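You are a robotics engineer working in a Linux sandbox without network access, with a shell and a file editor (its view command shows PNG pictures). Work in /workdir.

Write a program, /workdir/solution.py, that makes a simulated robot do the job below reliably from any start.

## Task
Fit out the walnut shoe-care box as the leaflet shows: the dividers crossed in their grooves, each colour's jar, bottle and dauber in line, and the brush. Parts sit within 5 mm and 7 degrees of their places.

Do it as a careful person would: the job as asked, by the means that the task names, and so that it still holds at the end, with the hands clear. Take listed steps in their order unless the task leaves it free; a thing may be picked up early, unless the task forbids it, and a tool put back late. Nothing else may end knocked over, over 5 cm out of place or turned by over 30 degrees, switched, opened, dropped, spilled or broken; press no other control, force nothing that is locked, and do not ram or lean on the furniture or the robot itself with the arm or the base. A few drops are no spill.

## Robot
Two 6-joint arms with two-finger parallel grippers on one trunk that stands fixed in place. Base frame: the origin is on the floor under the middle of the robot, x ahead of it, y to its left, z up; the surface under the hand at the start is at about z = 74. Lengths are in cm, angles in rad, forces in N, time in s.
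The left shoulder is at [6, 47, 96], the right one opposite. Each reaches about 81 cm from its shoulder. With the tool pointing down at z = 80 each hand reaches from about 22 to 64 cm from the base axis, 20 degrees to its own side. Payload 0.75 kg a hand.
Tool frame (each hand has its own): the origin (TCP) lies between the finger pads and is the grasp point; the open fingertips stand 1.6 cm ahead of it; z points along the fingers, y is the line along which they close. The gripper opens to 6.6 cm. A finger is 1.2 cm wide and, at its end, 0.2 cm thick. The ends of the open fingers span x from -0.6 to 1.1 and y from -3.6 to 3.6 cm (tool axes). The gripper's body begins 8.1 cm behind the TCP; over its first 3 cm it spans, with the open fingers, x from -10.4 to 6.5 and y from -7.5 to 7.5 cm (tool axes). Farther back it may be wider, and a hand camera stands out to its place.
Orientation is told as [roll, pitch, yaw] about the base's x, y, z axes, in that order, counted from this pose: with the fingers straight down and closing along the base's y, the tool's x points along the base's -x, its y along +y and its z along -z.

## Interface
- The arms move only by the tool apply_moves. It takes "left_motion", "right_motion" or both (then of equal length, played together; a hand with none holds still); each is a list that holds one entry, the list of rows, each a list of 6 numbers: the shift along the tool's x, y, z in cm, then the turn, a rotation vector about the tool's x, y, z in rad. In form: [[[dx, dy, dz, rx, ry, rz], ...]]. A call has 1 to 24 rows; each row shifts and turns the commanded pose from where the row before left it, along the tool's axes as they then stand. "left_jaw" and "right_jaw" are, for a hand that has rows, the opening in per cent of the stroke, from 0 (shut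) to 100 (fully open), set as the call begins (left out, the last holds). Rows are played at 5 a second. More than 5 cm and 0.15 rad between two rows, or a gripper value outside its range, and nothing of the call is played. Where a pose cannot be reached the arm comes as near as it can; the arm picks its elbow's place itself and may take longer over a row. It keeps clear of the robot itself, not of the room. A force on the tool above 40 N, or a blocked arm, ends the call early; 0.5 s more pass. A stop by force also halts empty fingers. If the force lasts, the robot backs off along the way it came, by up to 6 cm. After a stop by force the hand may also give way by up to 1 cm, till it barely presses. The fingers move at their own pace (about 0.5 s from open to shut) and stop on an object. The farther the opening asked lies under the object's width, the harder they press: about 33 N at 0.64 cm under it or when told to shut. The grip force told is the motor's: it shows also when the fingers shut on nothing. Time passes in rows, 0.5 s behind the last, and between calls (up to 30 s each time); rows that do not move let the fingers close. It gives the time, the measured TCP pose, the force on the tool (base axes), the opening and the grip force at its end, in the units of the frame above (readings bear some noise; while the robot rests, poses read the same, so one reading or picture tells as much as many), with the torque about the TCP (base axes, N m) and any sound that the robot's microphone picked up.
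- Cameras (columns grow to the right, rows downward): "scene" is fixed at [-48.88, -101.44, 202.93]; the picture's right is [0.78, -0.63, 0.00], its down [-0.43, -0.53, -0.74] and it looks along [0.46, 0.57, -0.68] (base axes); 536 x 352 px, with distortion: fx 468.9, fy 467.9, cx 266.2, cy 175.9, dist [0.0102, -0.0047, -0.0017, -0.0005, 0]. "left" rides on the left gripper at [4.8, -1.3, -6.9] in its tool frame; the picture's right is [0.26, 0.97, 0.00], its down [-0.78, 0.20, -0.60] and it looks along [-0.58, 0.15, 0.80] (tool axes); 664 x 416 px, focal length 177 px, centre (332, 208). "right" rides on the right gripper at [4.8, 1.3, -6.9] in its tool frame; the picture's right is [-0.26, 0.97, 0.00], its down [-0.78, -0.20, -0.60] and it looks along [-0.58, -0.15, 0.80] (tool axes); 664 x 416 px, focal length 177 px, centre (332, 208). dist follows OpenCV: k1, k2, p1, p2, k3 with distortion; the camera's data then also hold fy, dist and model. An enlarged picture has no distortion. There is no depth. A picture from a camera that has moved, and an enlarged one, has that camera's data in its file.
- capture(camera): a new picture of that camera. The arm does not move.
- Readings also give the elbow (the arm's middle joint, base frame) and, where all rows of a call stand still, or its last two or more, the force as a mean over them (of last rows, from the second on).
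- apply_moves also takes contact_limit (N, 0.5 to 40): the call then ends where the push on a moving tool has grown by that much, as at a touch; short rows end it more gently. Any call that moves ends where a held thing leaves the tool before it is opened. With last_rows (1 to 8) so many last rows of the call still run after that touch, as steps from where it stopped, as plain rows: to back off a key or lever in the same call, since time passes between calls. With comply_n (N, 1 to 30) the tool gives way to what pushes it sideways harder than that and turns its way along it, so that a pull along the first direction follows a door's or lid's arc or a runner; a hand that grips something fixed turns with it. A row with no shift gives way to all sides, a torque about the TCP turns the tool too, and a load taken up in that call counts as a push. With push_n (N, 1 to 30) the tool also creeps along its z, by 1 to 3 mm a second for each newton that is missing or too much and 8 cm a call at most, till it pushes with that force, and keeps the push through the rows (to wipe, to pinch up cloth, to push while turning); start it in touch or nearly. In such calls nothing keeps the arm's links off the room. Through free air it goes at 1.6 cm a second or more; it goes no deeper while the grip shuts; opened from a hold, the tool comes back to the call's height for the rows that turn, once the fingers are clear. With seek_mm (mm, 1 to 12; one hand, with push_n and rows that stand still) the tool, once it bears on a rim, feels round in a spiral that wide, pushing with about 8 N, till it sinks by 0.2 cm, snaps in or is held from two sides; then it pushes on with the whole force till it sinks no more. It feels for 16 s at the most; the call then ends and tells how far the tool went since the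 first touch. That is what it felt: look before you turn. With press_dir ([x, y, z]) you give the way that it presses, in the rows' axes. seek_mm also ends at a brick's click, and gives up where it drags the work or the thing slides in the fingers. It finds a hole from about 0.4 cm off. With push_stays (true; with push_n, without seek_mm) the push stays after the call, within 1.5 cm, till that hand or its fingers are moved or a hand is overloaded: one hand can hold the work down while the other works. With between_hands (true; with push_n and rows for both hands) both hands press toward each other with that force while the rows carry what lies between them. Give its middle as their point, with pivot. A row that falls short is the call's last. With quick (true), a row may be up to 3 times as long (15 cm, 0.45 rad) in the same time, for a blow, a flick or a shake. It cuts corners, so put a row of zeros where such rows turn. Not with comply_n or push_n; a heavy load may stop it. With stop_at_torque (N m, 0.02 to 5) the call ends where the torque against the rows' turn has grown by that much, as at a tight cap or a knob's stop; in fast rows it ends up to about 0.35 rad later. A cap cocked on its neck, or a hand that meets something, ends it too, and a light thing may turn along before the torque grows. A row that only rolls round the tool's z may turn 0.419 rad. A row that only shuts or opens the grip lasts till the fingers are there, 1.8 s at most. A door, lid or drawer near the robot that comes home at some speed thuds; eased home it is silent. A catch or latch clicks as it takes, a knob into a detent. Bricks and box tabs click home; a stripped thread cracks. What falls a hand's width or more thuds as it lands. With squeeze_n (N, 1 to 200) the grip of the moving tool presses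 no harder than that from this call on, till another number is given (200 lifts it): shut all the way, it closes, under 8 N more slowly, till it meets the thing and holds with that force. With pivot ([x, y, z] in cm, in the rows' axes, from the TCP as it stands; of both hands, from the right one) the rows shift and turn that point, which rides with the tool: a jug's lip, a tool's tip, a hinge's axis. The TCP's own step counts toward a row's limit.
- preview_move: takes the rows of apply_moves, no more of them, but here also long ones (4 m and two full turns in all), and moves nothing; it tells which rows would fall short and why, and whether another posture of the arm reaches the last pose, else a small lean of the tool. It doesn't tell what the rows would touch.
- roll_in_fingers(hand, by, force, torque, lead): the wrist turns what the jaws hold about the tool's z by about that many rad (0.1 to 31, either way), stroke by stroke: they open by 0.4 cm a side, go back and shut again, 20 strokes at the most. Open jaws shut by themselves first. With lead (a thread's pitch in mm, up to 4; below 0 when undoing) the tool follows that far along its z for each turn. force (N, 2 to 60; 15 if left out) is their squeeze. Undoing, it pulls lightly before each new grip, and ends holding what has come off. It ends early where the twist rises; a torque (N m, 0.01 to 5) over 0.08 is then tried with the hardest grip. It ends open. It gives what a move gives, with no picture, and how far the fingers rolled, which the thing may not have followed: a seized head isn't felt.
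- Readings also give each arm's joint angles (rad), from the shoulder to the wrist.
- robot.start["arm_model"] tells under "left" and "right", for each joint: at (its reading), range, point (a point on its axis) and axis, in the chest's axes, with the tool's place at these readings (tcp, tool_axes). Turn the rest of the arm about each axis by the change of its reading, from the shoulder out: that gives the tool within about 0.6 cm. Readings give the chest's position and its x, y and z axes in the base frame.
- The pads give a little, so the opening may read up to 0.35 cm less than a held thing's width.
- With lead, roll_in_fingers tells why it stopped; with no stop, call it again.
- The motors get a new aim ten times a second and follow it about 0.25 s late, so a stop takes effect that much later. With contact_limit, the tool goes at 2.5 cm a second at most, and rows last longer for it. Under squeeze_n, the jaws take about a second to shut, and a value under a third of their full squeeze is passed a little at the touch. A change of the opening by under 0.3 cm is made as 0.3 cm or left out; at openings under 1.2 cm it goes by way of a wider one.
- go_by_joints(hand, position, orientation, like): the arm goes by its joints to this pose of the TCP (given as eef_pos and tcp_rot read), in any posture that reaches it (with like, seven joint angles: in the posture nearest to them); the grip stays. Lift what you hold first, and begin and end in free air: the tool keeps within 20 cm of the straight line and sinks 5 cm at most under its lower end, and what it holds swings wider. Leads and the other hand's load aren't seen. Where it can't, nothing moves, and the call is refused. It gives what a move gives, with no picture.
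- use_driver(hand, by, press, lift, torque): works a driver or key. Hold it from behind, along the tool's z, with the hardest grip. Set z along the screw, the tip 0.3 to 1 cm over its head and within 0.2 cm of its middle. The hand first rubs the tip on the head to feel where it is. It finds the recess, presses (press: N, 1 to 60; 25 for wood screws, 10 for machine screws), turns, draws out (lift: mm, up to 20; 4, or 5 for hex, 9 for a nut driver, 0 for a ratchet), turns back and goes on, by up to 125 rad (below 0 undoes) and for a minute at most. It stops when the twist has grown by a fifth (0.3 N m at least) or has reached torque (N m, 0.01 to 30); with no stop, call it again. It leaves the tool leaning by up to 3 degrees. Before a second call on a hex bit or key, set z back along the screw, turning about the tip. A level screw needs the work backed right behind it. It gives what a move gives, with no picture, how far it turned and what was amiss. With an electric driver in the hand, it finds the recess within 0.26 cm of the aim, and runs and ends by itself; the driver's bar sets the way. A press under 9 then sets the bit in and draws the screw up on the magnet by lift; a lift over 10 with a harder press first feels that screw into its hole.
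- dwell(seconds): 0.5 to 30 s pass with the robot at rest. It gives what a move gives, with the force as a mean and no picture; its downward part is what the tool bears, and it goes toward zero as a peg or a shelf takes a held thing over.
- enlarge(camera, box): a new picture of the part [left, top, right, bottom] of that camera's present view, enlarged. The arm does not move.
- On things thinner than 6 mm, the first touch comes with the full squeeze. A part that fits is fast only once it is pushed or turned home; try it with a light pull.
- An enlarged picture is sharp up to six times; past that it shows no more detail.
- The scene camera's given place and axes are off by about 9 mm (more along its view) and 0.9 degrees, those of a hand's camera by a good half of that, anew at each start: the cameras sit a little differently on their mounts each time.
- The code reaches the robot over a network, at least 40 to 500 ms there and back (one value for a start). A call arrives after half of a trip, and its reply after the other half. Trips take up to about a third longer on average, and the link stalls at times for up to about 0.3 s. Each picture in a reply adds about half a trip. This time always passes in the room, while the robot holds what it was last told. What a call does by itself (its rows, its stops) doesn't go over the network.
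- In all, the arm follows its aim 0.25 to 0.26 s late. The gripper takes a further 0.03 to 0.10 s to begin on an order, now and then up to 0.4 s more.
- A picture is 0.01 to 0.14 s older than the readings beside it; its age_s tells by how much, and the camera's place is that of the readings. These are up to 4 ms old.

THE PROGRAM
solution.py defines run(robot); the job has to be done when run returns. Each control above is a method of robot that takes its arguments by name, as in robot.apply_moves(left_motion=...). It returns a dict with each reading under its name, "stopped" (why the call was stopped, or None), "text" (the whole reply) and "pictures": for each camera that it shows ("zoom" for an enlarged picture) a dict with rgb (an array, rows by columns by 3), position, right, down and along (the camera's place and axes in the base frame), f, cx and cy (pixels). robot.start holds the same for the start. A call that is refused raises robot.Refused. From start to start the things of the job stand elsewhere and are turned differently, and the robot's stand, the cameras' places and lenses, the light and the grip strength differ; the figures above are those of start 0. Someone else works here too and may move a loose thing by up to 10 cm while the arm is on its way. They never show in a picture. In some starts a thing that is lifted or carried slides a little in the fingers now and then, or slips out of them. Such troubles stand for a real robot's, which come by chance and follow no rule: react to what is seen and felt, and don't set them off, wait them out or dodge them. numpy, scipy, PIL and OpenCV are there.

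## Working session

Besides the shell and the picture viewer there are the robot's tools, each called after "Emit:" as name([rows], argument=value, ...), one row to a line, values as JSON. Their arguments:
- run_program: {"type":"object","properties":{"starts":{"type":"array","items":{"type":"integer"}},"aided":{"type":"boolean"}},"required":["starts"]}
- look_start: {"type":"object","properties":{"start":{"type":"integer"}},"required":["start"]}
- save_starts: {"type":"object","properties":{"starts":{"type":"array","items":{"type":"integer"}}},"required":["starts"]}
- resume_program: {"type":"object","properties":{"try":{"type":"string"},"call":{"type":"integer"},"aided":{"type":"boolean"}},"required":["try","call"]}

Start 0 reads:
time: 0.0
left_eef_pos: [34.8, 6.63, 101.39]
left_tcp_rot: [0.012, 0.009, 0.0]
left_ft_force: [-0.6, -1.4, 0.6]
left_torque: [0.0, 0.0, 0.02]
left_opening: 6.59
left_grasp_force: 0.0
left_joint angles: [0.951, 0.517, 0.0, 0.981, 0.002, 1.66, 0.949]
left_elbow: [17.59, 30.7, 119.2]
right_eef_pos: [40.2, -28.34, 102.97]
right_tcp_rot: [-0.004, 0.009, 0.0]
right_ft_force: [1.0, -0.3, 0.5]
right_torque: [0.01, -0.02, 0.03]
right_opening: 6.59
right_grasp_force: 0.1
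right_joint angles: [0.499, 0.112, 0.0, 1.532, 0.002, 1.508, 0.497]
right_elbow: [14.1, -42.59, 125.1]
chest position: [-0.01, -0.01, 96.01]
chest axes: [[1.0, 0.0, 0.0], [0.0, 1.0, 0.0], [0.0, 0.0, 1.0]]
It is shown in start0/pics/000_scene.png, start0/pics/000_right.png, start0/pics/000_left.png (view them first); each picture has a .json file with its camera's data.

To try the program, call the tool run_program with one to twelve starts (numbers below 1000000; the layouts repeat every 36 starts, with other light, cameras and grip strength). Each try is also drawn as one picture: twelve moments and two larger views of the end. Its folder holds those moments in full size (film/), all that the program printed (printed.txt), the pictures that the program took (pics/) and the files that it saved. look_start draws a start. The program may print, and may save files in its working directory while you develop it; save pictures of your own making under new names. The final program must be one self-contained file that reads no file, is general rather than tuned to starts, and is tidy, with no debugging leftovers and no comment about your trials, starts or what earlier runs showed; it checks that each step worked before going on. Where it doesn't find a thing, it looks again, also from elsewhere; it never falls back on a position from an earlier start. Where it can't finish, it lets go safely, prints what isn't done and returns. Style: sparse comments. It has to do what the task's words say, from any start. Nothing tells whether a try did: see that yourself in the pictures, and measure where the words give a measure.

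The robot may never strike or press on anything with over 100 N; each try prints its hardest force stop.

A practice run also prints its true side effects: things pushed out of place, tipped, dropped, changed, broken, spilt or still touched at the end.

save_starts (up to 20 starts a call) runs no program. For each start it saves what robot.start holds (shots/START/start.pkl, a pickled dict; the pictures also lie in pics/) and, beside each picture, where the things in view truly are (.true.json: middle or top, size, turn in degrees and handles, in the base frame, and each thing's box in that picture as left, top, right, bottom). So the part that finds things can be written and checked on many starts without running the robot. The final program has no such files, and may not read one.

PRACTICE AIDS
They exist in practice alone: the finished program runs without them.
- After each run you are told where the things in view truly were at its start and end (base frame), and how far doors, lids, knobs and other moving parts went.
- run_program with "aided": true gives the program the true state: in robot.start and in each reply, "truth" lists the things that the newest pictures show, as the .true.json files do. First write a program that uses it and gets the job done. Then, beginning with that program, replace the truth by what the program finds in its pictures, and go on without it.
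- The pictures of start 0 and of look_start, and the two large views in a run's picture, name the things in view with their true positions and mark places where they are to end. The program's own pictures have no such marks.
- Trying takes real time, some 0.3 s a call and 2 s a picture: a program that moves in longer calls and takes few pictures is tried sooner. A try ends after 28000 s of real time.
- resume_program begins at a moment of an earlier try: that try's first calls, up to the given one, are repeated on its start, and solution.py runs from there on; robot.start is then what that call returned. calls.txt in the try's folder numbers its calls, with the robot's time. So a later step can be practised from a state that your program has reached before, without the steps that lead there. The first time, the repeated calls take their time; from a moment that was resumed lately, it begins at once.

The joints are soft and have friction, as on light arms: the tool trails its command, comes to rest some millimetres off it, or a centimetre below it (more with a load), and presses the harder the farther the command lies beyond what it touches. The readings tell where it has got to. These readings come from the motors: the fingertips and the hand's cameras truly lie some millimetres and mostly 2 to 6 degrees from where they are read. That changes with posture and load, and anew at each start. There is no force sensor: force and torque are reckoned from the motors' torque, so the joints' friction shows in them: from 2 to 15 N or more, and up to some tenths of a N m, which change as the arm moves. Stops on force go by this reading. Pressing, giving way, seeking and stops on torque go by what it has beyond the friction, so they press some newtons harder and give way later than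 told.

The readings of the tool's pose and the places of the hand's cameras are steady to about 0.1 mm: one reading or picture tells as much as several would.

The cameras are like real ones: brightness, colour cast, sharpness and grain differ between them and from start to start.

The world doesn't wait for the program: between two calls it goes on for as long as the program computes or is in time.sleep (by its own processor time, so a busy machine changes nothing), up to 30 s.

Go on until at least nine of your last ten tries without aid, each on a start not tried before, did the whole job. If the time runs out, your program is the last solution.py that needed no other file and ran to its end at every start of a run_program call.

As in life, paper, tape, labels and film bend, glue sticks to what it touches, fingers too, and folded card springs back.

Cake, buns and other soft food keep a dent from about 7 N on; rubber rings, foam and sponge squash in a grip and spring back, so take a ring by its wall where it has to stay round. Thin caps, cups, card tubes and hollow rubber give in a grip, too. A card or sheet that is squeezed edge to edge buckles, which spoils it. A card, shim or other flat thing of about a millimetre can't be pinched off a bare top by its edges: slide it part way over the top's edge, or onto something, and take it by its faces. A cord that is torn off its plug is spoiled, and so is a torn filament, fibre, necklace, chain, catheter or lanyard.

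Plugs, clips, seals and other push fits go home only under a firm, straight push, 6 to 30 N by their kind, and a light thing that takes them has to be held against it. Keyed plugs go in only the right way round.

```bash
cd /workdir; ls -laR . | head -50; cat start0/pics/*.json; nproc; free -g; python3 -c "import cv2, scipy, numpy; print(cv2.__version__, scipy.__version__, numpy.__version__)"; pip list 2>/dev/null
```

```text
.:
total 16
drwxr-xr-x  4 agent agent 4096 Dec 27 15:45 .
drwxr-xr-x 22 root  root  4096 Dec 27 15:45 ..
drwxr-xr-x  2 agent agent 4096 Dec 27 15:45 pics
drwxr-xr-x  3 agent agent 4096 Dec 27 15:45 start0

./pics:
total 8
drwxr-xr-x 2 agent agent 4096 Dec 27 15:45 .
drwxr-xr-x 4 agent agent 4096 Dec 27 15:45 ..

./start0:
total 12
drwxr-xr-x 3 agent agent 4096 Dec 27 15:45 .
drwxr-xr-x 4 agent agent 4096 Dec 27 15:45 ..
drwxr-xr-x 2 agent agent 4096 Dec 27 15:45 pics

./start0/pics:
total 1004
drwxr-xr-x 2 agent agent   4096 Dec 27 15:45 .
drwxr-xr-x 3 agent agent   4096 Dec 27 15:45 ..
-rw-r--r-- 1 agent agent    194 Jan  1  1970 000_left.json
-rw-r--r-- 1 agent agent 360182 Jan  1  1970 000_left.png
-rw-r--r-- 1 agent agent    196 Jan  1  1970 000_right.json
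-rw-r--r-- 1 agent agent 361419 Jan  1  1970 000_right.png
-rw-r--r-- 1 agent agent    279 Jan  1  1970 000_scene.json
-rw-r--r-- 1 agent agent 281982 Jan  1  1970 000_scene.png
{"position": [30.08, 5.29, 108.37], "right": [-0.2553, 0.9668, 0.0148], "down": [0.7816, 0.1974, 0.5917], "along": [0.5691, 0.1626, -0.806], "f": 177.1, "cx": 332.0, "cy": 208.0, "age_s": 0.039}{"position": [35.48, -26.97, 109.89], "right": [0.2551, 0.9669, -0.006], "down": [0.7816, -0.2026, 0.59], "along": [0.5692, -0.1552, -0.8074], "f": 177.1, "cx": 332.0, "cy": 208.0, "age_s": 0.044}{"position": [-48.88, -101.44, 202.93], "right": [0.7753, -0.6316, 0.0], "down": [-0.4279, -0.5252, -0.7356], "along": [0.4647, 0.5703, -0.6774], "f": 468.9, "cx": 266.2, "cy": 175.9, "fy": 467.9, "dist": [0.0102, -0.0047, -0.0017, -0.0005, 0], "model": "radial", "age_s": 0.079}2
               total        used        free      shared  buff/cache   available
Mem:               3           0           3           0           0           3
Swap:              0           0           0
4.12.0 1.16.1 2.3.5
```

View /workdir/start0/pics/000_scene.png

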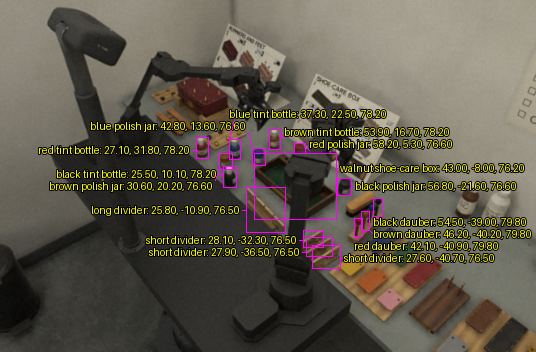

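View /workdir/start0/pics/000_right.png

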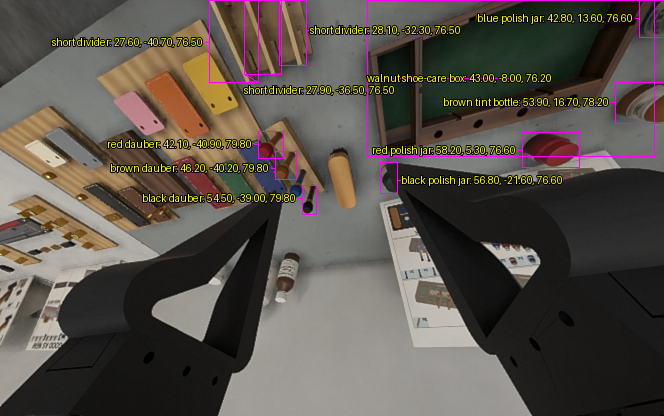

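View /workdir/start0/pics/000_left.png

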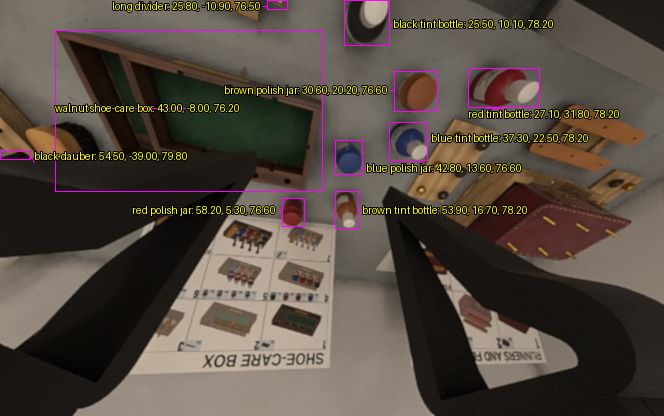

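Emit:
save_starts(starts=[0,1,2,3,4,5,6,7,8,9,10,11,12,13,14,15,16,17,18,19])

```text
shots/0: start.pkl, pics/000_scene.true.json, pics/000_right.true.json, pics/000_left.true.json
shots/1: start.pkl, pics/000_scene.true.json, pics/000_right.true.json, pics/000_left.true.json
shots/2: start.pkl, pics/000_scene.true.json, pics/000_right.true.json, pics/000_left.true.json
shots/3: start.pkl, pics/000_scene.true.json, pics/000_right.true.json, pics/000_left.true.json
shots/4: start.pkl, pics/000_scene.true.json, pics/000_right.true.json, pics/000_left.true.json
shots/5: start.pkl, pics/000_scene.true.json, pics/000_right.true.json, pics/000_left.true.json
shots/6: start.pkl, pics/000_scene.true.json, pics/000_right.true.json, pics/000_left.true.json
shots/7: start.pkl, pics/000_scene.true.json, pics/000_right.true.json, pics/000_left.true.json
shots/8: start.pkl, pics/000_scene.true.json, pics/000_right.true.json, pics/000_left.true.json
shots/9: start.pkl, pics/000_scene.true.json, pics/000_right.true.json, pics/000_left.true.json
shots/10: start.pkl, pics/000_scene.true.json, pics/000_right.true.json, pics/000_left.true.json
shots/11: start.pkl, pics/000_scene.true.json, pics/000_right.true.json, pics/000_left.true.json
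shots/12: start.pkl, pics/000_scene.true.json, pics/000_right.true.json, pics/000_left.true.json
shots/13: start.pkl, pics/000_scene.true.json, pics/000_right.true.json, pics/000_left.true.json
shots/14: start.pkl, pics/000_scene.true.json, pics/000_right.true.json, pics/000_left.true.json
shots/15: start.pkl, pics/000_scene.true.json, pics/000_right.true.json, pics/000_left.true.json
shots/16: start.pkl, pics/000_scene.true.json, pics/000_right.true.json, pics/000_left.true.json
shots/17: start.pkl, pics/000_scene.true.json, pics/000_right.true.json, pics/000_left.true.json
shots/18: start.pkl, pics/000_scene.true.json, pics/000_right.true.json, pics/000_left.true.json
shots/19: start.pkl, pics/000_scene.true.json, pics/000_right.true.json, pics/000_left.true.json
```

Emit:
look_start(start=1)

```text
time: 0.0
left_eef_pos: [34.7, 7.12, 103.48]
left_tcp_rot: [0.01, 0.007, 0.0]
left_ft_force: [-0.6, -0.2, 0.0]
left_torque: [0.04, -0.01, 0.04]
left_opening: 6.6
left_grasp_force: 0.2
left_joint angles: [0.948, 0.501, 0.0, 0.935, 0.0, 1.717, 0.946]
left_elbow: [17.51, 31.1, 119.5]
right_eef_pos: [35.06, -22.84, 106.71]
right_tcp_rot: [-0.007, 0.009, 0.0]
right_ft_force: [-0.5, 0.2, 0.4]
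right_torque: [0.03, -0.01, -0.02]
right_opening: 6.6
right_grasp_force: 0.1
right_joint angles: [0.695, 0.072, 0.0, 1.461, 0.0, 1.621, 0.693]
right_elbow: [12.19, -41.8, 125.5]
chest position: [0.01, 0.02, 95.98]
chest axes: [[1.0, -0.0002, 0.0], [0.0002, 1.0, 0.0], [0.0, 0.0, 1.0]]
pictures: runs/002_start1/pics/000_scene.png, runs/002_start1/pics/000_right.png, runs/002_start1/pics/000_left.png
```

```bash
cd /workdir; ls -R shots/0 runs; python3 -c "
import json
for c in ['scene','right','left']:
    d=json.load(open(f'shots/0/pics/000_{c}.true.json'))
    print(c)
    if isinstance(d,dict):
        for k,v in d.items(): print(k,v)
    else:
        for x in d: print(x)
import pickle
s=pickle.load(open('shots/0/start.pkl','rb'))
for k,v in s.items():
    if k=='pictures':
        for c,p in v.items(): print(c,{a:(b if a!='rgb' else b.shape) for a,b in p.items()})
    else: print(k,repr(v))
"
```

```text
runs:
002_start1

runs/002_start1:
pics

runs/002_start1/pics:
000_left.json
000_left.png
000_right.json
000_right.png
000_scene.json
000_scene.png

shots/0:
pics
start.pkl

shots/0/pics:
000_left.json
000_left.png
000_left.true.json
000_right.json
000_right.png
000_right.true.json
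000_scene.json
000_scene.png
000_scene.true.json
scene
time_s 0.0
things [{'name': 'walnut shoe-care box', 'centre': [43.0, -8.0, 76.2], 'size': [30.1, 15.2, 4.4], 'yaw': -90.0, 'tilt': 0, 'foot_top_z': [74.0, 78.4], 'box': [254, 153, 336, 219]}, {'name': 'long divider', 'centre': [25.8, -10.9, 76.5], 'size': [23.3, 0.6, 3.4], 'yaw': -94.0, 'tilt': 0, 'foot_top_z': [74.8, 78.2], 'box': [246, 187, 285, 232]}, {'name': 'short divider', 'centre': [28.1, -32.3, 76.5], 'size': [11.7, 0.6, 3.4], 'yaw': -3.0, 'tilt': 0, 'foot_top_z': [74.8, 78.2], 'box': [303, 230, 323, 247]}, {'name': 'short divider', 'centre': [27.9, -36.5, 76.5], 'size': [11.7, 0.6, 3.4], 'yaw': -3.0, 'tilt': 0, 'foot_top_z': [74.8, 78.2], 'box': [306, 237, 332, 256]}, {'name': 'short divider', 'centre': [27.6, -40.7, 76.5], 'size': [11.7, 0.6, 3.4], 'yaw': -3.0, 'tilt': 0, 'foot_top_z': [74.8, 78.2], 'box': [312, 245, 340, 268]}, {'name': 'black polish jar', 'centre': [56.8, -21.6, 76.6], 'size': [4.7, 4.7, 5.3], 'yaw': 23.0, 'tilt': 0, 'foot_top_z': [74.0, 79.3], 'box': [337, 178, 351, 195]}, {'name': 'black tint bottle', 'centre': [25.5, 10.1, 78.2], 'size': [4.6, 4.6, 8.4], 'yaw': 83.0, 'tilt': 0, 'foot_top_z': [74.0, 82.4], 'box': [223, 166, 236, 187]}, {'name': 'black dauber', 'centre': [54.5, -39.0, 79.8], 'size': [2.2, 2.2, 10.4], 'yaw': -81.0, 'tilt': 0, 'foot_top_z': [74.6, 85.0], 'box': [373, 198, 382, 216]}, {'name': 'brown polish jar', 'centre': [30.6, 20.2, 76.6], 'size': [4.7, 4.7, 5.3], 'yaw': 4.0, 'tilt': 0, 'foot_top_z': [74.0, 79.3], 'box': [219, 153, 232, 169]}, {'name': 'brown tint bottle', 'centre': [53.9, 16.7, 78.2], 'size': [4.6, 4.6, 8.4], 'yaw': 4.0, 'tilt': 0, 'foot_top_z': [74.0, 82.4], 'box': [269, 129, 280, 149]}, {'name': 'brown dauber', 'centre': [46.2, -40.2, 79.8], 'size':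 [2.2, 2.2, 10.4], 'yaw': -81.0, 'tilt': 0, 'foot_top_z': [74.6, 85.0], 'box': [361, 211, 369, 230]}, {'name': 'red polish jar', 'centre': [58.2, 5.3, 76.6], 'size': [4.7, 4.7, 5.3], 'yaw': 99.0, 'tilt': 0, 'foot_top_z': [74.0, 79.3], 'box': [294, 143, 305, 153]}, {'name': 'red tint bottle', 'centre': [27.1, 31.8, 78.2], 'size': [4.6, 4.6, 8.4], 'yaw': -30.0, 'tilt': 0, 'foot_top_z': [74.0, 82.4], 'box': [196, 137, 208, 158]}, {'name': 'red dauber', 'centre': [42.1, -40.9, 79.8], 'size': [2.2, 2.2, 10.4], 'yaw': -81.0, 'tilt': 0, 'foot_top_z': [74.6, 85.0], 'box': [354, 218, 362, 236]}, {'name': 'blue polish jar', 'centre': [42.8, 13.6, 76.6], 'size': [4.7, 4.7, 5.3], 'yaw': 11.0, 'tilt': 0, 'foot_top_z': [74.0, 79.3], 'box': [252, 148, 265, 165]}, {'name': 'blue tint bottle', 'centre': [37.3, 22.5, 78.2], 'size': [4.6, 4.6, 8.4], 'yaw': -10.0, 'tilt': 0, 'foot_top_z': [74.0, 82.4], 'box': [229, 139, 240, 159]}]
right
time_s 0.0
things [{'name': 'walnut shoe-care box', 'centre': [43.0, -8.0, 76.2], 'size': [30.1, 15.2, 4.4], 'yaw': -90.0, 'tilt': 0, 'foot_top_z': [74.0, 78.4], 'box': [367, 0, 654, 156]}, {'name': 'long divider', 'centre': [25.8, -10.9, 76.5], 'size': [23.3, 0.6, 3.4], 'yaw': -94.0, 'tilt': 0, 'foot_top_z': [74.8, 78.2]}, {'name': 'short divider', 'centre': [28.1, -32.3, 76.5], 'size': [11.7, 0.6, 3.4], 'yaw': -3.0, 'tilt': 0, 'foot_top_z': [74.8, 78.2], 'box': [279, 0, 306, 65]}, {'name': 'short divider', 'centre': [27.9, -36.5, 76.5], 'size': [11.7, 0.6, 3.4], 'yaw': -3.0, 'tilt': 0, 'foot_top_z': [74.8, 78.2], 'box': [244, 0, 281, 74]}, {'name': 'short divider', 'centre': [27.6, -40.7, 76.5], 'size': [11.7, 0.6, 3.4], 'yaw': -3.0, 'tilt': 0, 'foot_top_z': [74.8, 78.2], 'box': [209, 0, 258, 82]}, {'name': 'black polish jar', 'centre': [56.8, -21.6, 76.6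], 'size': [4.7, 4.7, 5.3], 'yaw': 23.0, 'tilt': 0, 'foot_top_z': [74.0, 79.3], 'box': [380, 162, 397, 193]}, {'name': 'black tint bottle', 'centre': [25.5, 10.1, 78.2], 'size': [4.6, 4.6, 8.4], 'yaw': 83.0, 'tilt': 0, 'foot_top_z': [74.0, 82.4]}, {'name': 'black dauber', 'centre': [54.5, -39.0, 79.8], 'size': [2.2, 2.2, 10.4], 'yaw': -81.0, 'tilt': 0, 'foot_top_z': [74.6, 85.0], 'box': [302, 185, 316, 214]}, {'name': 'brown polish jar', 'centre': [30.6, 20.2, 76.6], 'size': [4.7, 4.7, 5.3], 'yaw': 4.0, 'tilt': 0, 'foot_top_z': [74.0, 79.3]}, {'name': 'brown tint bottle', 'centre': [53.9, 16.7, 78.2], 'size': [4.6, 4.6, 8.4], 'yaw': 4.0, 'tilt': 0, 'foot_top_z': [74.0, 82.4], 'box': [615, 82, 664, 123]}, {'name': 'brown dauber', 'centre': [46.2, -40.2, 79.8], 'size': [2.2, 2.2, 10.4], 'yaw': -81.0, 'tilt': 0, 'foot_top_z': [74.6, 85.0], 'box': [275, 151, 296, 179]}, {'name': 'red polish jar', 'centre': [58.2, 5.3, 76.6], 'size': [4.7, 4.7, 5.3], 'yaw': 99.0, 'tilt': 0, 'foot_top_z': [74.0, 79.3], 'box': [522, 132, 579, 167]}, {'name': 'red tint bottle', 'centre': [27.1, 31.8, 78.2], 'size': [4.6, 4.6, 8.4], 'yaw': -30.0, 'tilt': 0, 'foot_top_z': [74.0, 82.4]}, {'name': 'red dauber', 'centre': [42.1, -40.9, 79.8], 'size': [2.2, 2.2, 10.4], 'yaw': -81.0, 'tilt': 0, 'foot_top_z': [74.6, 85.0], 'box': [258, 131, 283, 158]}, {'name': 'blue polish jar', 'centre': [42.8, 13.6, 76.6], 'size': [4.7, 4.7, 5.3], 'yaw': 11.0, 'tilt': 0, 'foot_top_z': [74.0, 79.3], 'box': [639, 0, 664, 37]}, {'name': 'blue tint bottle', 'centre': [37.3, 22.5, 78.2], 'size': [4.6, 4.6, 8.4], 'yaw': -10.0, 'tilt': 0, 'foot_top_z': [74.0, 82.4]}]
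left
time_s 0.0
things [{'name': 'walnut shoe-care box', 'centre': [43.0, -8.0, 76.2], 'size': [30.1, 15.2, 4.4], 'yaw': -90.0, 'tilt': 0, 'foot_top_z': [74.0, 78.4], 'box': [55, 30, 322, 191]}, {'name': 'long divider', 'centre': [25.8, -10.9, 76.5], 'size': [23.3, 0.6, 3.4], 'yaw': -94.0, 'tilt': 0, 'foot_top_z': [74.8, 78.2], 'box': [267, 0, 287, 9]}, {'name': 'short divider', 'centre': [28.1, -32.3, 76.5], 'size': [11.7, 0.6, 3.4], 'yaw': -3.0, 'tilt': 0, 'foot_top_z': [74.8, 78.2]}, {'name': 'short divider', 'centre': [27.9, -36.5, 76.5], 'size': [11.7, 0.6, 3.4], 'yaw': -3.0, 'tilt': 0, 'foot_top_z': [74.8, 78.2]}, {'name': 'short divider', 'centre': [27.6, -40.7, 76.5], 'size': [11.7, 0.6, 3.4], 'yaw': -3.0, 'tilt': 0, 'foot_top_z': [74.8, 78.2]}, {'name': 'black polish jar', 'centre': [56.8, -21.6, 76.6], 'size': [4.7, 4.7, 5.3], 'yaw': 23.0, 'tilt': 0, 'foot_top_z': [74.0, 79.3]}, {'name': 'black tint bottle', 'centre': [25.5, 10.1, 78.2], 'size': [4.6, 4.6, 8.4], 'yaw': 83.0, 'tilt': 0, 'foot_top_z': [74.0, 82.4], 'box': [344, 0, 389, 45]}, {'name': 'black dauber', 'centre': [54.5, -39.0, 79.8], 'size': [2.2, 2.2, 10.4], 'yaw': -81.0, 'tilt': 0, 'foot_top_z': [74.6, 85.0], 'box': [0, 151, 30, 159]}, {'name': 'brown polish jar', 'centre': [30.6, 20.2, 76.6], 'size': [4.7, 4.7, 5.3], 'yaw': 4.0, 'tilt': 0, 'foot_top_z': [74.0, 79.3], 'box': [394, 71, 437, 111]}, {'name': 'brown tint bottle', 'centre': [53.9, 16.7, 78.2], 'size': [4.6, 4.6, 8.4], 'yaw': 4.0, 'tilt': 0, 'foot_top_z': [74.0, 82.4], 'box': [335, 191, 358, 228]}, {'name': 'brown dauber', 'centre': [46.2, -40.2, 79.8], 'size': [2.2, 2.2, 10.4], 'yaw': -81.0, 'tilt': 0, 'foot_top_z': [74.6, 85.0]}, {'name': 'red polish jar', 'centre': [58.2, 5.3, 76.6], 'size': [4.7, 4.7, 5.3], 'yaw': 99.0, 'tilt': 0, 'foot_top_z':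 [74.0, 79.3], 'box': [282, 198, 304, 226]}, {'name': 'red tint bottle', 'centre': [27.1, 31.8, 78.2], 'size': [4.6, 4.6, 8.4], 'yaw': -30.0, 'tilt': 0, 'foot_top_z': [74.0, 82.4], 'box': [468, 68, 539, 107]}, {'name': 'red dauber', 'centre': [42.1, -40.9, 79.8], 'size': [2.2, 2.2, 10.4], 'yaw': -81.0, 'tilt': 0, 'foot_top_z': [74.6, 85.0]}, {'name': 'blue polish jar', 'centre': [42.8, 13.6, 76.6], 'size': [4.7, 4.7, 5.3], 'yaw': 11.0, 'tilt': 0, 'foot_top_z': [74.0, 79.3], 'box': [335, 140, 362, 174]}, {'name': 'blue tint bottle', 'centre': [37.3, 22.5, 78.2], 'size': [4.6, 4.6, 8.4], 'yaw': -10.0, 'tilt': 0, 'foot_top_z': [74.0, 82.4], 'box': [389, 122, 427, 160]}]
stopped None
text 'time: 0.0\nleft_eef_pos: [34.8, 6.63, 101.39]\nleft_tcp_rot: [0.012, 0.009, 0.0]\nleft_ft_force: [-0.6, -1.4, 0.6]\nleft_torque: [0.0, 0.0, 0.02]\nleft_opening: 6.59\nleft_grasp_force: 0.0\nleft_joint angles: [0.951, 0.517, 0.0, 0.981, 0.002, 1.66, 0.949]\nleft_elbow: [17.59, 30.7, 119.2]\nright_eef_pos: [40.2, -28.34, 102.97]\nright_tcp_rot: [-0.004, 0.009, 0.0]\nright_ft_force: [1.0, -0.3, 0.5]\nright_torque: [0.01, -0.02, 0.03]\nright_opening: 6.59\nright_grasp_force: 0.1\nright_joint angles: [0.499, 0.112, 0.0, 1.532, 0.002, 1.508, 0.497]\nright_elbow: [14.1, -42.59, 125.1]\nchest position: [-0.01, -0.01, 96.01]\nchest axes: [[1.0, 0.0, 0.0], [0.0, 1.0, 0.0], [0.0, 0.0, 1.0]]'
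time 0.0
left_eef_pos [34.8, 6.63, 101.39]
left_tcp_rot [0.012, 0.009, 0.0]
left_ft_force [-0.6, -1.4, 0.6]
left_torque [0.0, 0.0, 0.02]
left_opening 6.59
left_grasp_force 0.0
left_joint angles [0.951, 0.517, 0.0, 0.981, 0.002, 1.66, 0.949]
left_elbow [17.59, 30.7, 119.2]
right_eef_pos [40.2, -28.34, 102.97]
right_tcp_rot [-0.004, 0.009, 0.0]
right_ft_force [1.0, -0.3, 0.5]
right_torque [0.01, -0.02, 0.03]
right_opening 6.59
right_grasp_force 0.1
right_joint angles [0.499, 0.112, 0.0, 1.532, 0.002, 1.508, 0.497]
right_elbow [14.1, -42.59, 125.1]
chest position [-0.01, -0.01, 96.01]
chest axes [[1.0, 0.0, 0.0], [0.0, 1.0, 0.0], [0.0, 0.0, 1.0]]
scene {'position': array([ -48.88, -101.44,  202.93]), 'right': array([ 0.7753, -0.6316,  0.    ]), 'down': array([-0.4279, -0.5252, -0.7356]), 'along': array([ 0.4647,  0.5703, -0.6774]), 'f': 468.9, 'cx': 266.2, 'cy': 175.9, 'fy': 467.9, 'dist': array([ 0.0102, -0.0047, -0.0017, -0.0005,  0.    ]), 'model': 'radial', 'age_s': 0.079, 'rgb': (352, 536, 3)}
right {'position': array([ 35.48, -26.97, 109.89]), 'right': array([ 0.2551,  0.9669, -0.006 ]), 'down': array([ 0.7816, -0.2026,  0.59  ]), 'along': array([ 0.5692, -0.1552, -0.8074]), 'f': 177.1, 'cx': 332.0, 'cy': 208.0, 'age_s': 0.044, 'rgb': (416, 664, 3)}
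left {'position': array([ 30.08,   5.29, 108.37]), 'right': array([-0.2553,  0.9668,  0.0148]), 'down': array([0.7816, 0.1974, 0.5917]), 'along': array([ 0.5691,  0.1626, -0.806 ]), 'f': 177.1, 'cx': 332.0, 'cy': 208.0, 'age_s': 0.039, 'rgb': (416, 664, 3)}
arm_model {'left': {'at': [0.95051, 0.51627, 0.0, 0.98088, 0.00105, 1.66016, 0.94928], 'range': [[-3.05433, 3.05433], [-1.81514, 1.22173], [0.0, 0.0], [0.03491, 3.10669], [-3.05433, 3.05433], [-1.8326, 2.19911], [-3.05433, 3.05433]], 'point': [[6.0, 47.0, -4.8], [6.0, 47.0, 0.0], [6.0, 47.0, 0.0], [17.62, 30.74, 23.15], [29.21, 14.5, 24.62], [35.01, 6.39, 25.36], [34.9, 6.52, 14.89]], 'axis': [[0.0, 0.0, -1.0], [0.8138, 0.5812, 0.0], [0.0, 0.0, 0.0], [0.8138, 0.5812, 0.0], [-0.5796, 0.8116, -0.0736], [0.8138, 0.5811, -0.0011], [0.0101, -0.0122, 0.9999]], 'slides': [False, False, False, False, False, False, False], 'tcp': [34.81, 6.63, 5.39], 'tool_axes': [[-1.0, 0.0006, 0.0093], [0.0007, 0.9999, 0.0121], [-0.0093, 0.0122, -0.9999]]}, 'right': {'at': [0.49899, 0.11205, 0.0, 1.5324, 0.00105, 1.50814, 0.49724], 'range': [[-3.05433, 3.05433], [-1.81514, 1.22173], [0.0, 0.0], [0.03491, 3.10669], [-3.05433, 3.05433], [-1.8326, 2.19911], [-3.05433, 3.05433]], 'point': [[6.0, -47.0, -4.81], [6.0, -47.0, 0.0], [6.0, -47.0, 0.0], [14.14, -42.56, 29.15], [31.65, -33.02, 27.68], [40.41, -28.25, 26.94], [40.31, -28.29, 16.47]], 'axis': [[0.0, 0.0, 1.0], [-0.4786, 0.8781, 0.0], [0.0, 0.0, 0.0], [-0.4786, 0.8781, 0.0], [0.8757, 0.4773, -0.0735], [-0.4785, 0.8781, 0.0011], [-0.01, -0.0042, -0.9999]], 'slides': [False, False, False, False, False, False, False], 'tcp': [40.22, -28.33, 6.97], 'tool_axes': [[-1.0, -0.0008, 0.0092], [-0.0009, 1.0, -0.0042], [-0.0092, -0.0042, -0.9999]]}}
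```

View /workdir/runs/002_start1/pics/000_scene.png

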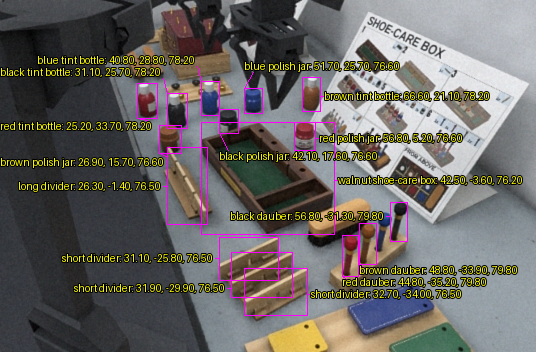

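Emit:
save_starts(starts=[20,21,22,23,24,25,26,27,28,29,30,31,32,33,34,35])

```text
shots/20: start.pkl, pics/000_scene.true.json, pics/000_right.true.json, pics/000_left.true.json
shots/21: start.pkl, pics/000_scene.true.json, pics/000_right.true.json, pics/000_left.true.json
shots/22: start.pkl, pics/000_scene.true.json, pics/000_right.true.json, pics/000_left.true.json
shots/23: start.pkl, pics/000_scene.true.json, pics/000_right.true.json, pics/000_left.true.json
shots/24: start.pkl, pics/000_scene.true.json, pics/000_right.true.json, pics/000_left.true.json
shots/25: start.pkl, pics/000_scene.true.json, pics/000_right.true.json, pics/000_left.true.json
shots/26: start.pkl, pics/000_scene.true.json, pics/000_right.true.json, pics/000_left.true.json
shots/27: start.pkl, pics/000_scene.true.json, pics/000_right.true.json, pics/000_left.true.json
shots/28: start.pkl, pics/000_scene.true.json, pics/000_right.true.json, pics/000_left.true.json
shots/29: start.pkl, pics/000_scene.true.json, pics/000_right.true.json, pics/000_left.true.json
shots/30: start.pkl, pics/000_scene.true.json, pics/000_right.true.json, pics/000_left.true.json
shots/31: start.pkl, pics/000_scene.true.json, pics/000_right.true.json, pics/000_left.true.json
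shots/32: start.pkl, pics/000_scene.true.json, pics/000_right.true.json, pics/000_left.true.json
shots/33: start.pkl, pics/000_scene.true.json, pics/000_right.true.json, pics/000_left.true.json
shots/34: start.pkl, pics/000_scene.true.json, pics/000_right.true.json, pics/000_left.true.json
shots/35: start.pkl, pics/000_scene.true.json, pics/000_right.true.json, pics/000_left.true.json
```

```bash
cd /workdir; mkdir -p dev view; cat > dev/sheet.py <<'E'
import sys, cv2, numpy as np
def sheet(files, out, cols, scale=1.0, labels=None):
    ims=[cv2.imread(f) if isinstance(f,str) else f for f in files]
    ims=[cv2.resize(i,None,fx=scale,fy=scale,interpolation=cv2.INTER_AREA if scale<1 else cv2.INTER_CUBIC) for i in ims]
    h=max(i.shape[0] for i in ims); w=max(i.shape[1] for i in ims)
    rows=(len(ims)+cols-1)//cols
    S=np.zeros((rows*h,cols*w,3),np.uint8)
    for k,i in enumerate(ims):
        r,c=divmod(k,cols); S[r*h:r*h+i.shape[0],c*w:c*w+i.shape[1]]=i
        if labels: cv2.putText(S,str(labels[k]),(c*w+4,r*h+18),0,0.6,(0,255,255),2)
    cv2.imwrite(out,S)
if __name__=='__main__':
    out=sys.argv[1]; cols=int(sys.argv[2]); sc=float(sys.argv[3]); fs=sys.argv[4:]
    sheet(fs,out,cols,sc,[f.split('/')[-1][:-4] for f in fs])
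E
python3 -c "
import sys; sys.path.insert(0,'dev')
from sheet import *
sheet([f'shots/{i}/pics/000_scene.png' for i in range(12)],'view/a.png',3,1,list(range(12)))
"
```

```text
(no output)
```

View /workdir/view/a.png

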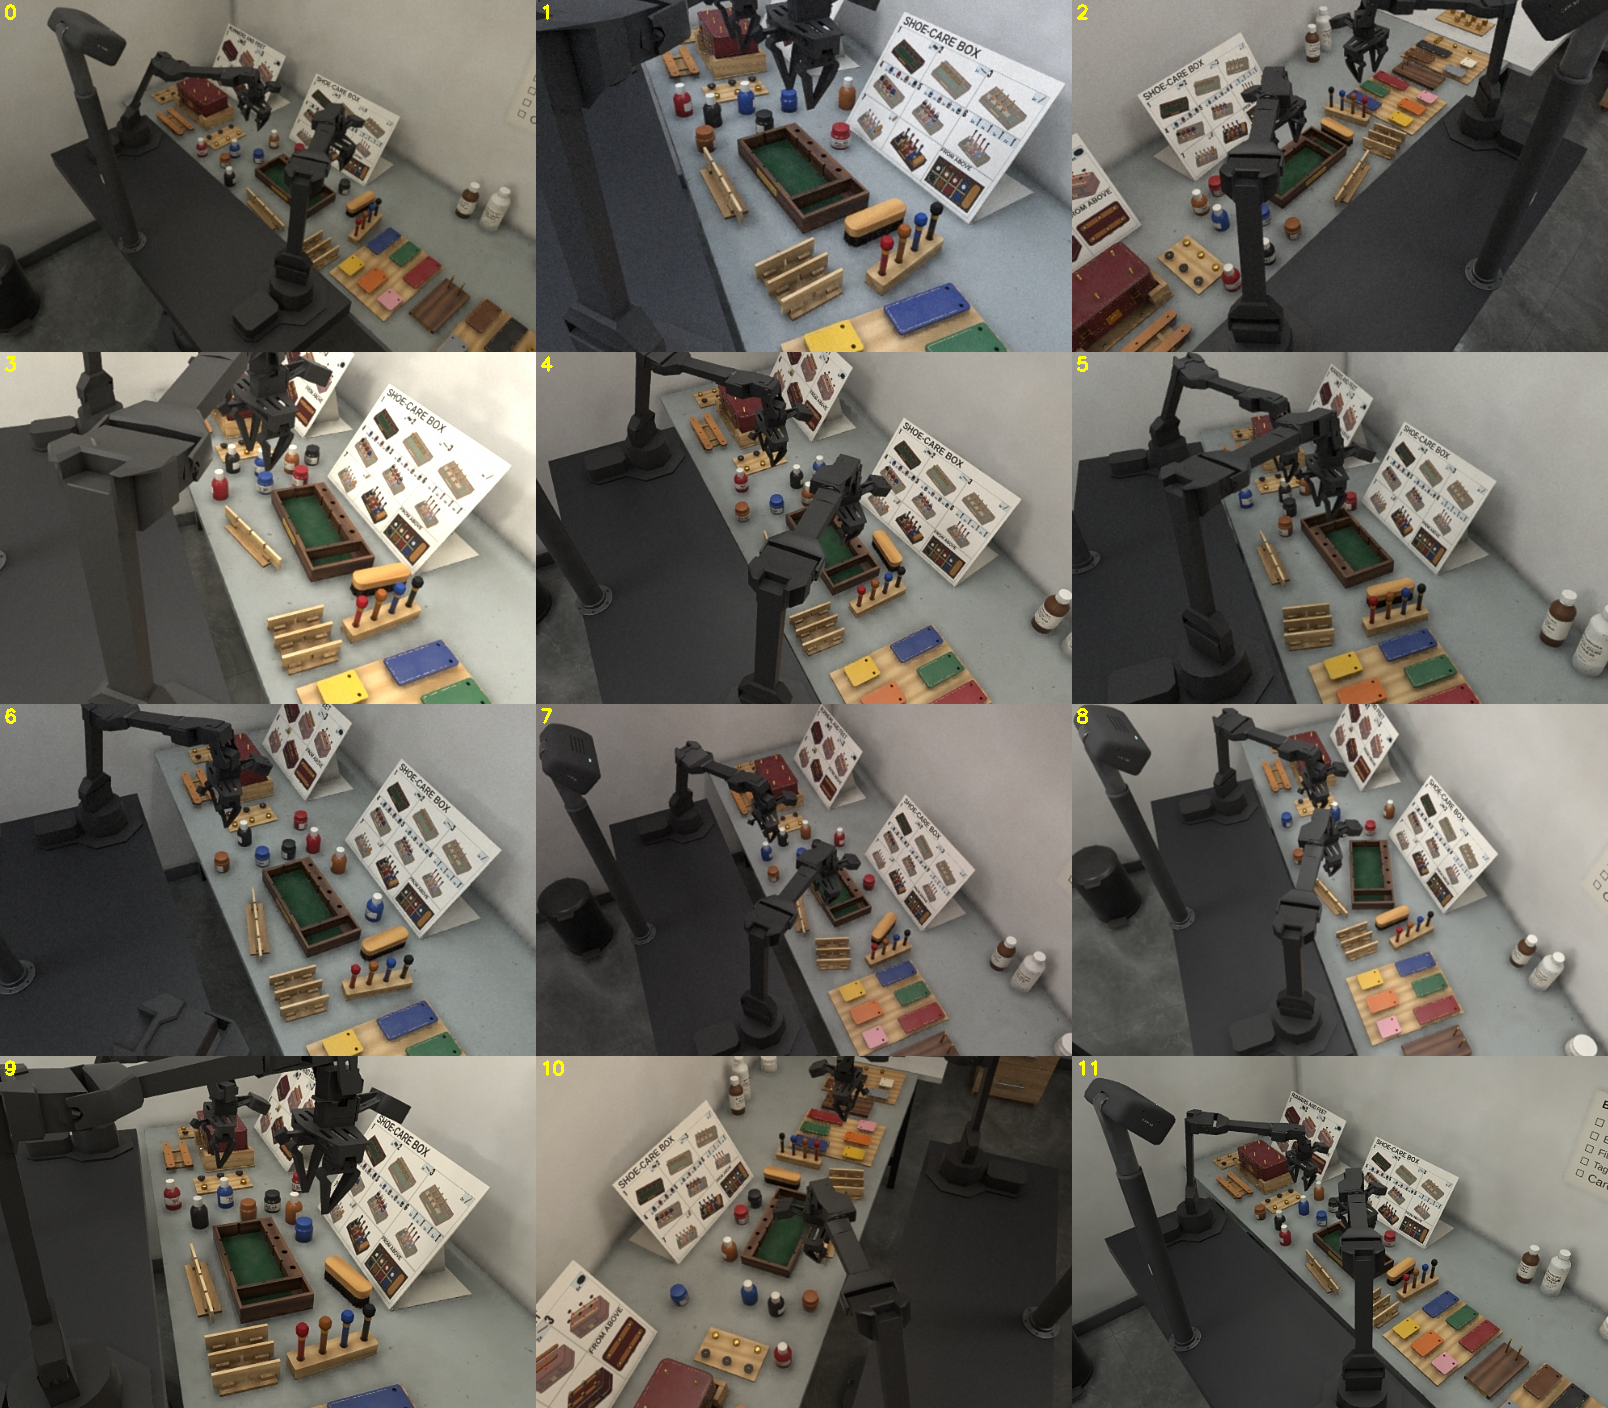

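```bash
cd /workdir; python3 -c "
import json,pickle
import numpy as np
for i in range(36):
    T={}
    for c in ['scene','right','left']:
        for t in json.load(open(f'shots/{i}/pics/000_{c}.true.json'))['things']:
            T[(t['name'],tuple(t['centre']))]=t
    s=pickle.load(open(f'shots/{i}/start.pkl','rb'))
    out=[]
    for (n,c),t in T.items():
        nm=''.join(w[:3] if k==0 else w[0] for k,w in enumerate(n.split()))
        out.append(f'{nm}({c[0]:.0f},{c[1]:.0f}'+(f',{t[\"yaw\"]:.0f}' if 'div' in n or 'box' in n or 'brush' in n else '')+')')
    print(i,list(T.values())[0]['foot_top_z'][0],s['pictures']['scene']['position'].round(0),round(s['pictures']['scene']['f']),round(s['pictures']['left']['f']),' '.join(out))
"
cat > solution.py <<'E'
import numpy as np
def run(robot):
    for box in [[320,0,536,230],[390,130,480,225],[360,30,460,130],[190,110,350,240],[150,130,230,230],[210,225,320,330],[300,185,420,300],[120,60,330,160]]:
        r=robot.enlarge(camera='scene',box=box)
        print({k:(v if k!='rgb' else v.shape) for k,v in r['pictures']['zoom'].items()})
        print(r['text'])
E
```

```text
0 74.0 [ -49. -101.  203.] 469 177 walsb(43,-8,-90) lond(26,-11,-94) shod(28,-32,-3) shod(28,-36,-3) shod(28,-41,-3) blapj(57,-22) blatb(26,10) blad(54,-39) bropj(31,20) brotb(54,17) brod(46,-40) redpj(58,5) redtb(27,32) redd(42,-41) blupj(43,14) blutb(37,22)
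1 74.0 [ 13. -77. 136.] 469 177 walsb(42,-4,-82) lond(26,-1,-86) shod(31,-26,11) shod(32,-30,11) shod(33,-34,11) blapj(42,18) blatb(31,26) blad(57,-31) bropj(27,16) brotb(67,21) brod(49,-34) redpj(57,5) redtb(25,34) redd(45,-35) blupj(52,26) blutb(41,29)
2 74.0 [-30.  68. 180.] 469 177 walsb(44,-3,-90) lond(27,-10,-77) shod(29,-26,11) shod(30,-30,11) shod(31,-34,11) blapj(56,6) blatb(27,26) blad(54,-32) bropj(28,16) brotb(54,27) brod(46,-34) redpj(56,19) redtb(28,38) redd(42,-35) blupj(38,18) blutb(45,27)
3 74.0 [ 13. -70. 143.] 408 177 walsb(51,-4,-94) lond(34,-2,-74) shod(35,-27,-2) shod(35,-31,-2) shod(35,-36,-2) blapj(64,27) blatb(39,31) blad(58,-32) bropj(31,40) brotb(56,25) brod(50,-32) redpj(56,18) redtb(32,19) redd(46,-33) blupj(45,18) blutb(47,26)
4 74.0 [ -3. -80. 185.] 469 177 walsb(44,-5,-90) lond(27,-5,-97) shod(28,-24,-3) shod(28,-28,-3) shod(28,-32,-3) blapj(57,4) blatb(47,24) blad(53,-27) bropj(26,18) brotb(47,15) brod(45,-27) redpj(55,15) redtb(30,30) redd(41,-27) blupj(37,16) blutb(56,24)
5 74.0 [   7. -108.  163.] 469 177 walsb(48,-9,96) lond(27,-7,-89) shod(30,-30,-13) shod(28,-34,-13) shod(28,-38,-13) blapj(39,15) blatb(40,24) blad(56,-40) bropj(34,6) brotb(48,26) brod(47,-40) redpj(59,12) redtb(57,29) redd(43,-40) blupj(58,22) blutb(26,26)
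6 74.0 [ 12. -75. 174.] 469 177 walsb(52,1,-89) lond(37,-0,-105) shod(39,-18,-5) shod(39,-23,-5) shod(38,-27,-5) blapj(56,23) blatb(45,34) blad(63,-29) bropj(35,26) brotb(67,12) brod(55,-27) redpj(65,35) redtb(64,23) redd(51,-27) blupj(47,23) blutb(68,-8)
7 74.0 [  -2. -103.  214.] 469 177 walsb(50,-2,-87) lond(33,-6,-102) shod(39,-24,-21) shod(37,-28,-21) shod(36,-32,-21) blapj(52,20) blatb(41,30) blad(61,-35) bropj(31,14) brotb(52,30) brod(53,-35) redpj(63,-5) redtb(63,20) redd(48,-36) blupj(45,18) blutb(32,25)
8 74.0 [ -1. -95. 217.] 469 177 walsb(48,2,-109) lond(30,-2,-73) shod(33,-19,3) shod(33,-23,3) shod(33,-28,3) blapj(46,26) blatb(38,32) blad(58,-26) bropj(25,18) brotb(68,29) brod(50,-28) redpj(57,23) redtb(38,24) redd(46,-29) blupj(26,39) blutb(46,36)
9 74.0 [ 21. -87. 136.] 434 177 walsb(40,-14,-90) lond(27,-16,-88) shod(31,-34,-2) shod(31,-38,-2) shod(31,-42,-2) blapj(52,12) blatb(31,9) blad(53,-41) bropj(44,9) brotb(55,4) brod(45,-41) redpj(62,20) redtb(25,21) redd(41,-42) blupj(55,-4) blutb(39,18)
10 74.0 [ 17.  74. 189.] 469 177 walsb(53,-12,-90) lond(39,-16,-82) shod(39,-34,16) shod(40,-38,16) shod(42,-42,16) blapj(66,-20) blatb(45,14) blad(66,-44) bropj(37,10) brotb(65,2) brod(57,-44) redpj(67,-12) redtb(38,27) redd(53,-44) blupj(71,20) blutb(53,14)
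11 74.0 [-40. -94. 195.] 469 177 walsb(47,5,-92) lond(31,3,-98) shod(36,-17,2) shod(36,-21,2) shod(36,-25,2) blapj(59,32) blatb(35,36) blad(60,-23) bropj(32,47) brotb(60,43) brod(51,-23) redpj(63,1) redtb(32,27) redd(47,-22) blupj(50,28) blutb(48,38)
12 74.0 [ 13. -70. 194.] 469 177 walsb(43,-4,-86) lond(27,-4,-105) shod(36,-27,-35) shod(33,-30,-35) shod(31,-34,-35) blapj(44,23) blatb(34,30) blad(59,-31) bropj(26,14) brotb(59,30) brod(51,-33) redpj(58,12) redtb(26,29) redd(46,-33) blupj(34,19) blutb(51,26)
13 74.0 [ 26. -59. 148.] 379 177 walsb(46,10,-91) lond(31,10,-86) shod(37,-17,-10) shod(36,-21,-10) shod(35,-25,-10) blapj(65,18) blatb(41,40) blad(59,-25) bropj(30,28) brotb(62,47) brod(51,-24) redpj(62,10) redtb(31,36) redd(47,-24) blupj(64,26) blutb(50,34)
14 74.0 [ 22.  45. 165.] 371 177 walsb(42,-8,91) lond(29,-6,-88) shod(29,-30,5) shod(29,-34,5) shod(29,-38,5) blapj(47,12) blatb(46,20) blad(60,-40) bropj(27,11) brotb(53,20) brod(51,-39) redpj(56,-18) redtb(27,23) redd(47,-38) blupj(35,15) blutb(55,5)
15 74.0 [ -8. -91. 212.] 469 177 walsb(54,7,-89) lond(37,9,-70) shod(39,-13,-6) shod(39,-17,-6) shod(38,-21,-6) blapj(55,38) blatb(70,14) blad(69,-24) bropj(47,37) brotb(38,47) brod(61,-24) redpj(73,39) redtb(34,35) redd(57,-25) blupj(45,28) blutb(64,29)
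16 74.0 [ 25.  11. 182.] 347 177 walsb(52,-3,-90) lond(36,-6,-88) shod(35,-25,3) shod(35,-29,3) shod(35,-34,3) blapj(65,32) blatb(48,25) blad(58,-32) bropj(30,17) brotb(58,26) brod(50,-34) redpj(60,18) redtb(38,14) redd(46,-35) blupj(45,17) blutb(32,29)
17 74.0 [ 34.  77. 138.] 417 177 walsb(47,-8,-90) lond(33,-6,-75) shod(35,-27,-3) shod(35,-31,-3) shod(35,-36,-3) blapj(58,13) blatb(42,25) blad(67,-38) bropj(30,29) brotb(63,23) brod(59,-38) redpj(62,-4) redtb(27,11) redd(55,-38) blupj(41,14) blutb(50,22)
18 74.0 [ 35.  78. 137.] 446 177 walsb(49,-5,-90) lond(35,0,-97) shod(33,-27,24) shod(35,-31,24) shod(36,-35,24) blapj(34,18) blatb(64,33) blad(68,-34) bropj(46,30) brotb(57,30) brod(59,-35) redpj(53,17) redtb(36,27) redd(55,-36) blupj(75,24) blutb(66,-2)
19 74.0 [ 14.  87. 200.] 469 177 walsb(48,5,-90) lond(32,5,-99) shod(35,-15,5) shod(36,-19,5) shod(36,-23,5) blapj(52,29) blatb(61,27) blad(58,-23) bropj(29,29) brotb(40,37) brod(50,-23) redpj(62,46) redtb(70,37) redd(46,-23) blupj(38,28) blutb(61,5)
20 74.0 [  9. -78. 138.] 412 177 walsb(42,-10,-88) lond(28,-15,-99) shod(28,-31,3) shod(28,-35,3) shod(28,-40,3) blapj(55,2) blatb(26,34) blad(53,-39) bropj(28,10) brotb(55,-8) brod(45,-38) redpj(56,19) redtb(35,20) redd(41,-37) blupj(40,10) blutb(55,28)
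21 74.0 [ 22.  72. 140.] 433 177 walsb(42,-6,-94) lond(26,-15,-94) shod(30,-32,-17) shod(29,-36,-17) shod(28,-40,-17) blapj(25,20) blatb(26,8) blad(56,-39) bropj(62,20) brotb(56,31) brod(48,-39) redpj(57,-14) redtb(34,22) redd(44,-40) blupj(43,20) blutb(57,1)
22 74.0 [ -11. -111.  215.] 469 177 walsb(49,-14,-91) lond(32,-13,-74) shod(35,-35,-6) shod(35,-39,-6) shod(35,-43,-6) blapj(62,24) blatb(64,2) blad(64,-46) bropj(33,17) brotb(63,-17) brod(56,-44) redpj(47,17) redtb(31,29) redd(52,-43) blupj(33,9) blutb(47,8)
23 74.0 [ 33. -72. 134.] 416 177 walsb(52,1,-89) lond(38,-1,-85) shod(43,-18,-4) shod(43,-22,-4) shod(43,-26,-4) blapj(54,22) blatb(42,30) blad(68,-27) bropj(36,21) brotb(65,34) brod(60,-28) redpj(66,24) redtb(51,36) redd(56,-29) blupj(45,23) blutb(64,15)
24 74.0 [ 23. -71. 137.] 430 177 walsb(46,3,-91) lond(32,0,-77) shod(33,-16,4) shod(33,-20,4) shod(34,-24,4) blapj(68,31) blatb(40,33) blad(59,-29) bropj(51,31) brotb(59,33) brod(51,-29) redpj(65,18) redtb(33,26) redd(46,-29) blupj(49,24) blutb(62,9)
25 74.0 [ 19.  74. 138.] 420 177 walsb(43,1,-89) lond(27,4,-100) shod(31,-18,2) shod(31,-23,2) shod(32,-27,2) blapj(58,5) blatb(31,23) blad(53,-27) bropj(56,19) brotb(53,32) brod(45,-29) redpj(44,32) redtb(23,21) redd(41,-30) blupj(43,22) blutb(35,36)
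26 74.0 [ 11.  32. 177.] 375 177 walsb(51,-10,-93) lond(36,-6,-99) shod(40,-31,8) shod(41,-35,8) shod(41,-39,8) blapj(67,-12) blatb(58,10) blad(75,-36) bropj(37,14) brotb(66,-4) brod(67,-39) redpj(58,18) redtb(44,25) redd(63,-40) blupj(46,10) blutb(72,30)
27 74.0 [  11. -152.  178.] 469 177 walsb(47,-13,-91) lond(34,-15,-91) shod(33,-36,-2) shod(33,-40,-2) shod(33,-44,-2) blapj(62,-21) blatb(43,20) blad(60,-43) bropj(35,10) brotb(59,14) brod(52,-45) redpj(62,4) redtb(34,19) redd(48,-45) blupj(26,-11) blutb(47,9)
28 74.0 [-47. -67. 162.] 469 177 walsb(42,-7,-91) lond(27,-1,-91) shod(28,-27,12) shod(29,-31,12) shod(30,-36,12) blapj(55,-6) blatb(50,16) blad(54,-41) bropj(40,24) brotb(39,16) brod(46,-41) redpj(56,10) redtb(60,32) redd(42,-41) blupj(29,15) blutb(57,3)
29 74.0 [ -16. -190.  229.] 469 177 walsb(52,2,-90) lond(36,1,-105) shod(42,-22,-5) shod(41,-26,-5) shod(41,-31,-5) blapj(74,32) blatb(39,24) blad(66,-28) bropj(49,34) brotb(60,31) brod(58,-27) redpj(65,-5) redtb(61,24) redd(54,-27) blupj(50,26) blutb(65,16)
30 74.0 [-46. -99. 206.] 469 177 walsb(42,-12,-89) lond(26,-15,-91) shod(36,-33,-26) shod(34,-37,-26) shod(33,-40,-26) blapj(47,11) blatb(55,-2) blad(61,-39) bropj(25,3) brotb(55,14) brod(53,-43) redpj(55,5) redtb(29,14) redd(50,-45) blupj(37,10) blutb(61,-16)
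31 74.0 [ -4.   2. 214.] 469 177 walsb(41,-2,-93) lond(27,-6,-81) shod(28,-25,-3) shod(28,-29,-3) shod(28,-34,-3) blapj(44,21) blatb(36,26) blad(54,-35) bropj(28,15) brotb(62,25) brod(46,-36) redpj(56,3) redtb(26,27) redd(42,-36) blupj(58,36) blutb(48,29)
32 74.0 [ 10. -80. 188.] 469 177 walsb(48,-3,-90) lond(35,-3,-81) shod(34,-22,0) shod(34,-26,0) shod(34,-30,0) blapj(68,30) blatb(43,25) blad(58,-35) bropj(32,19) brotb(64,6) brod(50,-35) redpj(61,14) redtb(27,30) redd(46,-34) blupj(42,17) blutb(53,28)
33 74.0 [ -17. -115.  211.] 469 177 walsb(49,-3,89) lond(27,4,-80) shod(29,-14,5) shod(29,-19,5) shod(29,-23,5) blapj(44,25) blatb(35,35) blad(54,-26) bropj(27,21) brotb(60,37) brod(45,-26) redpj(52,21) redtb(26,32) redd(41,-26) blupj(36,26) blutb(62,28)
34 74.0 [ -24. -105.  213.] 469 177 walsb(42,-8,-88) lond(29,-14,-95) shod(33,-31,-22) shod(32,-34,-22) shod(30,-38,-22) blapj(58,-0) blatb(58,28) blad(56,-37) bropj(28,19) brotb(42,25) brod(48,-37) redpj(51,11) redtb(25,35) redd(44,-37) blupj(40,15) blutb(62,9)
35 74.0 [  3. -75. 189.] 469 177 walsb(48,-8,-90) lond(34,-14,-99) shod(38,-30,1) shod(38,-35,1) shod(38,-39,1) blapj(47,15) blatb(28,6) blad(65,-39) bropj(38,14) brotb(57,22) brod(57,-37) redpj(62,11) redtb(32,27) redd(53,-36) blupj(44,25) blutb(70,21)
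```

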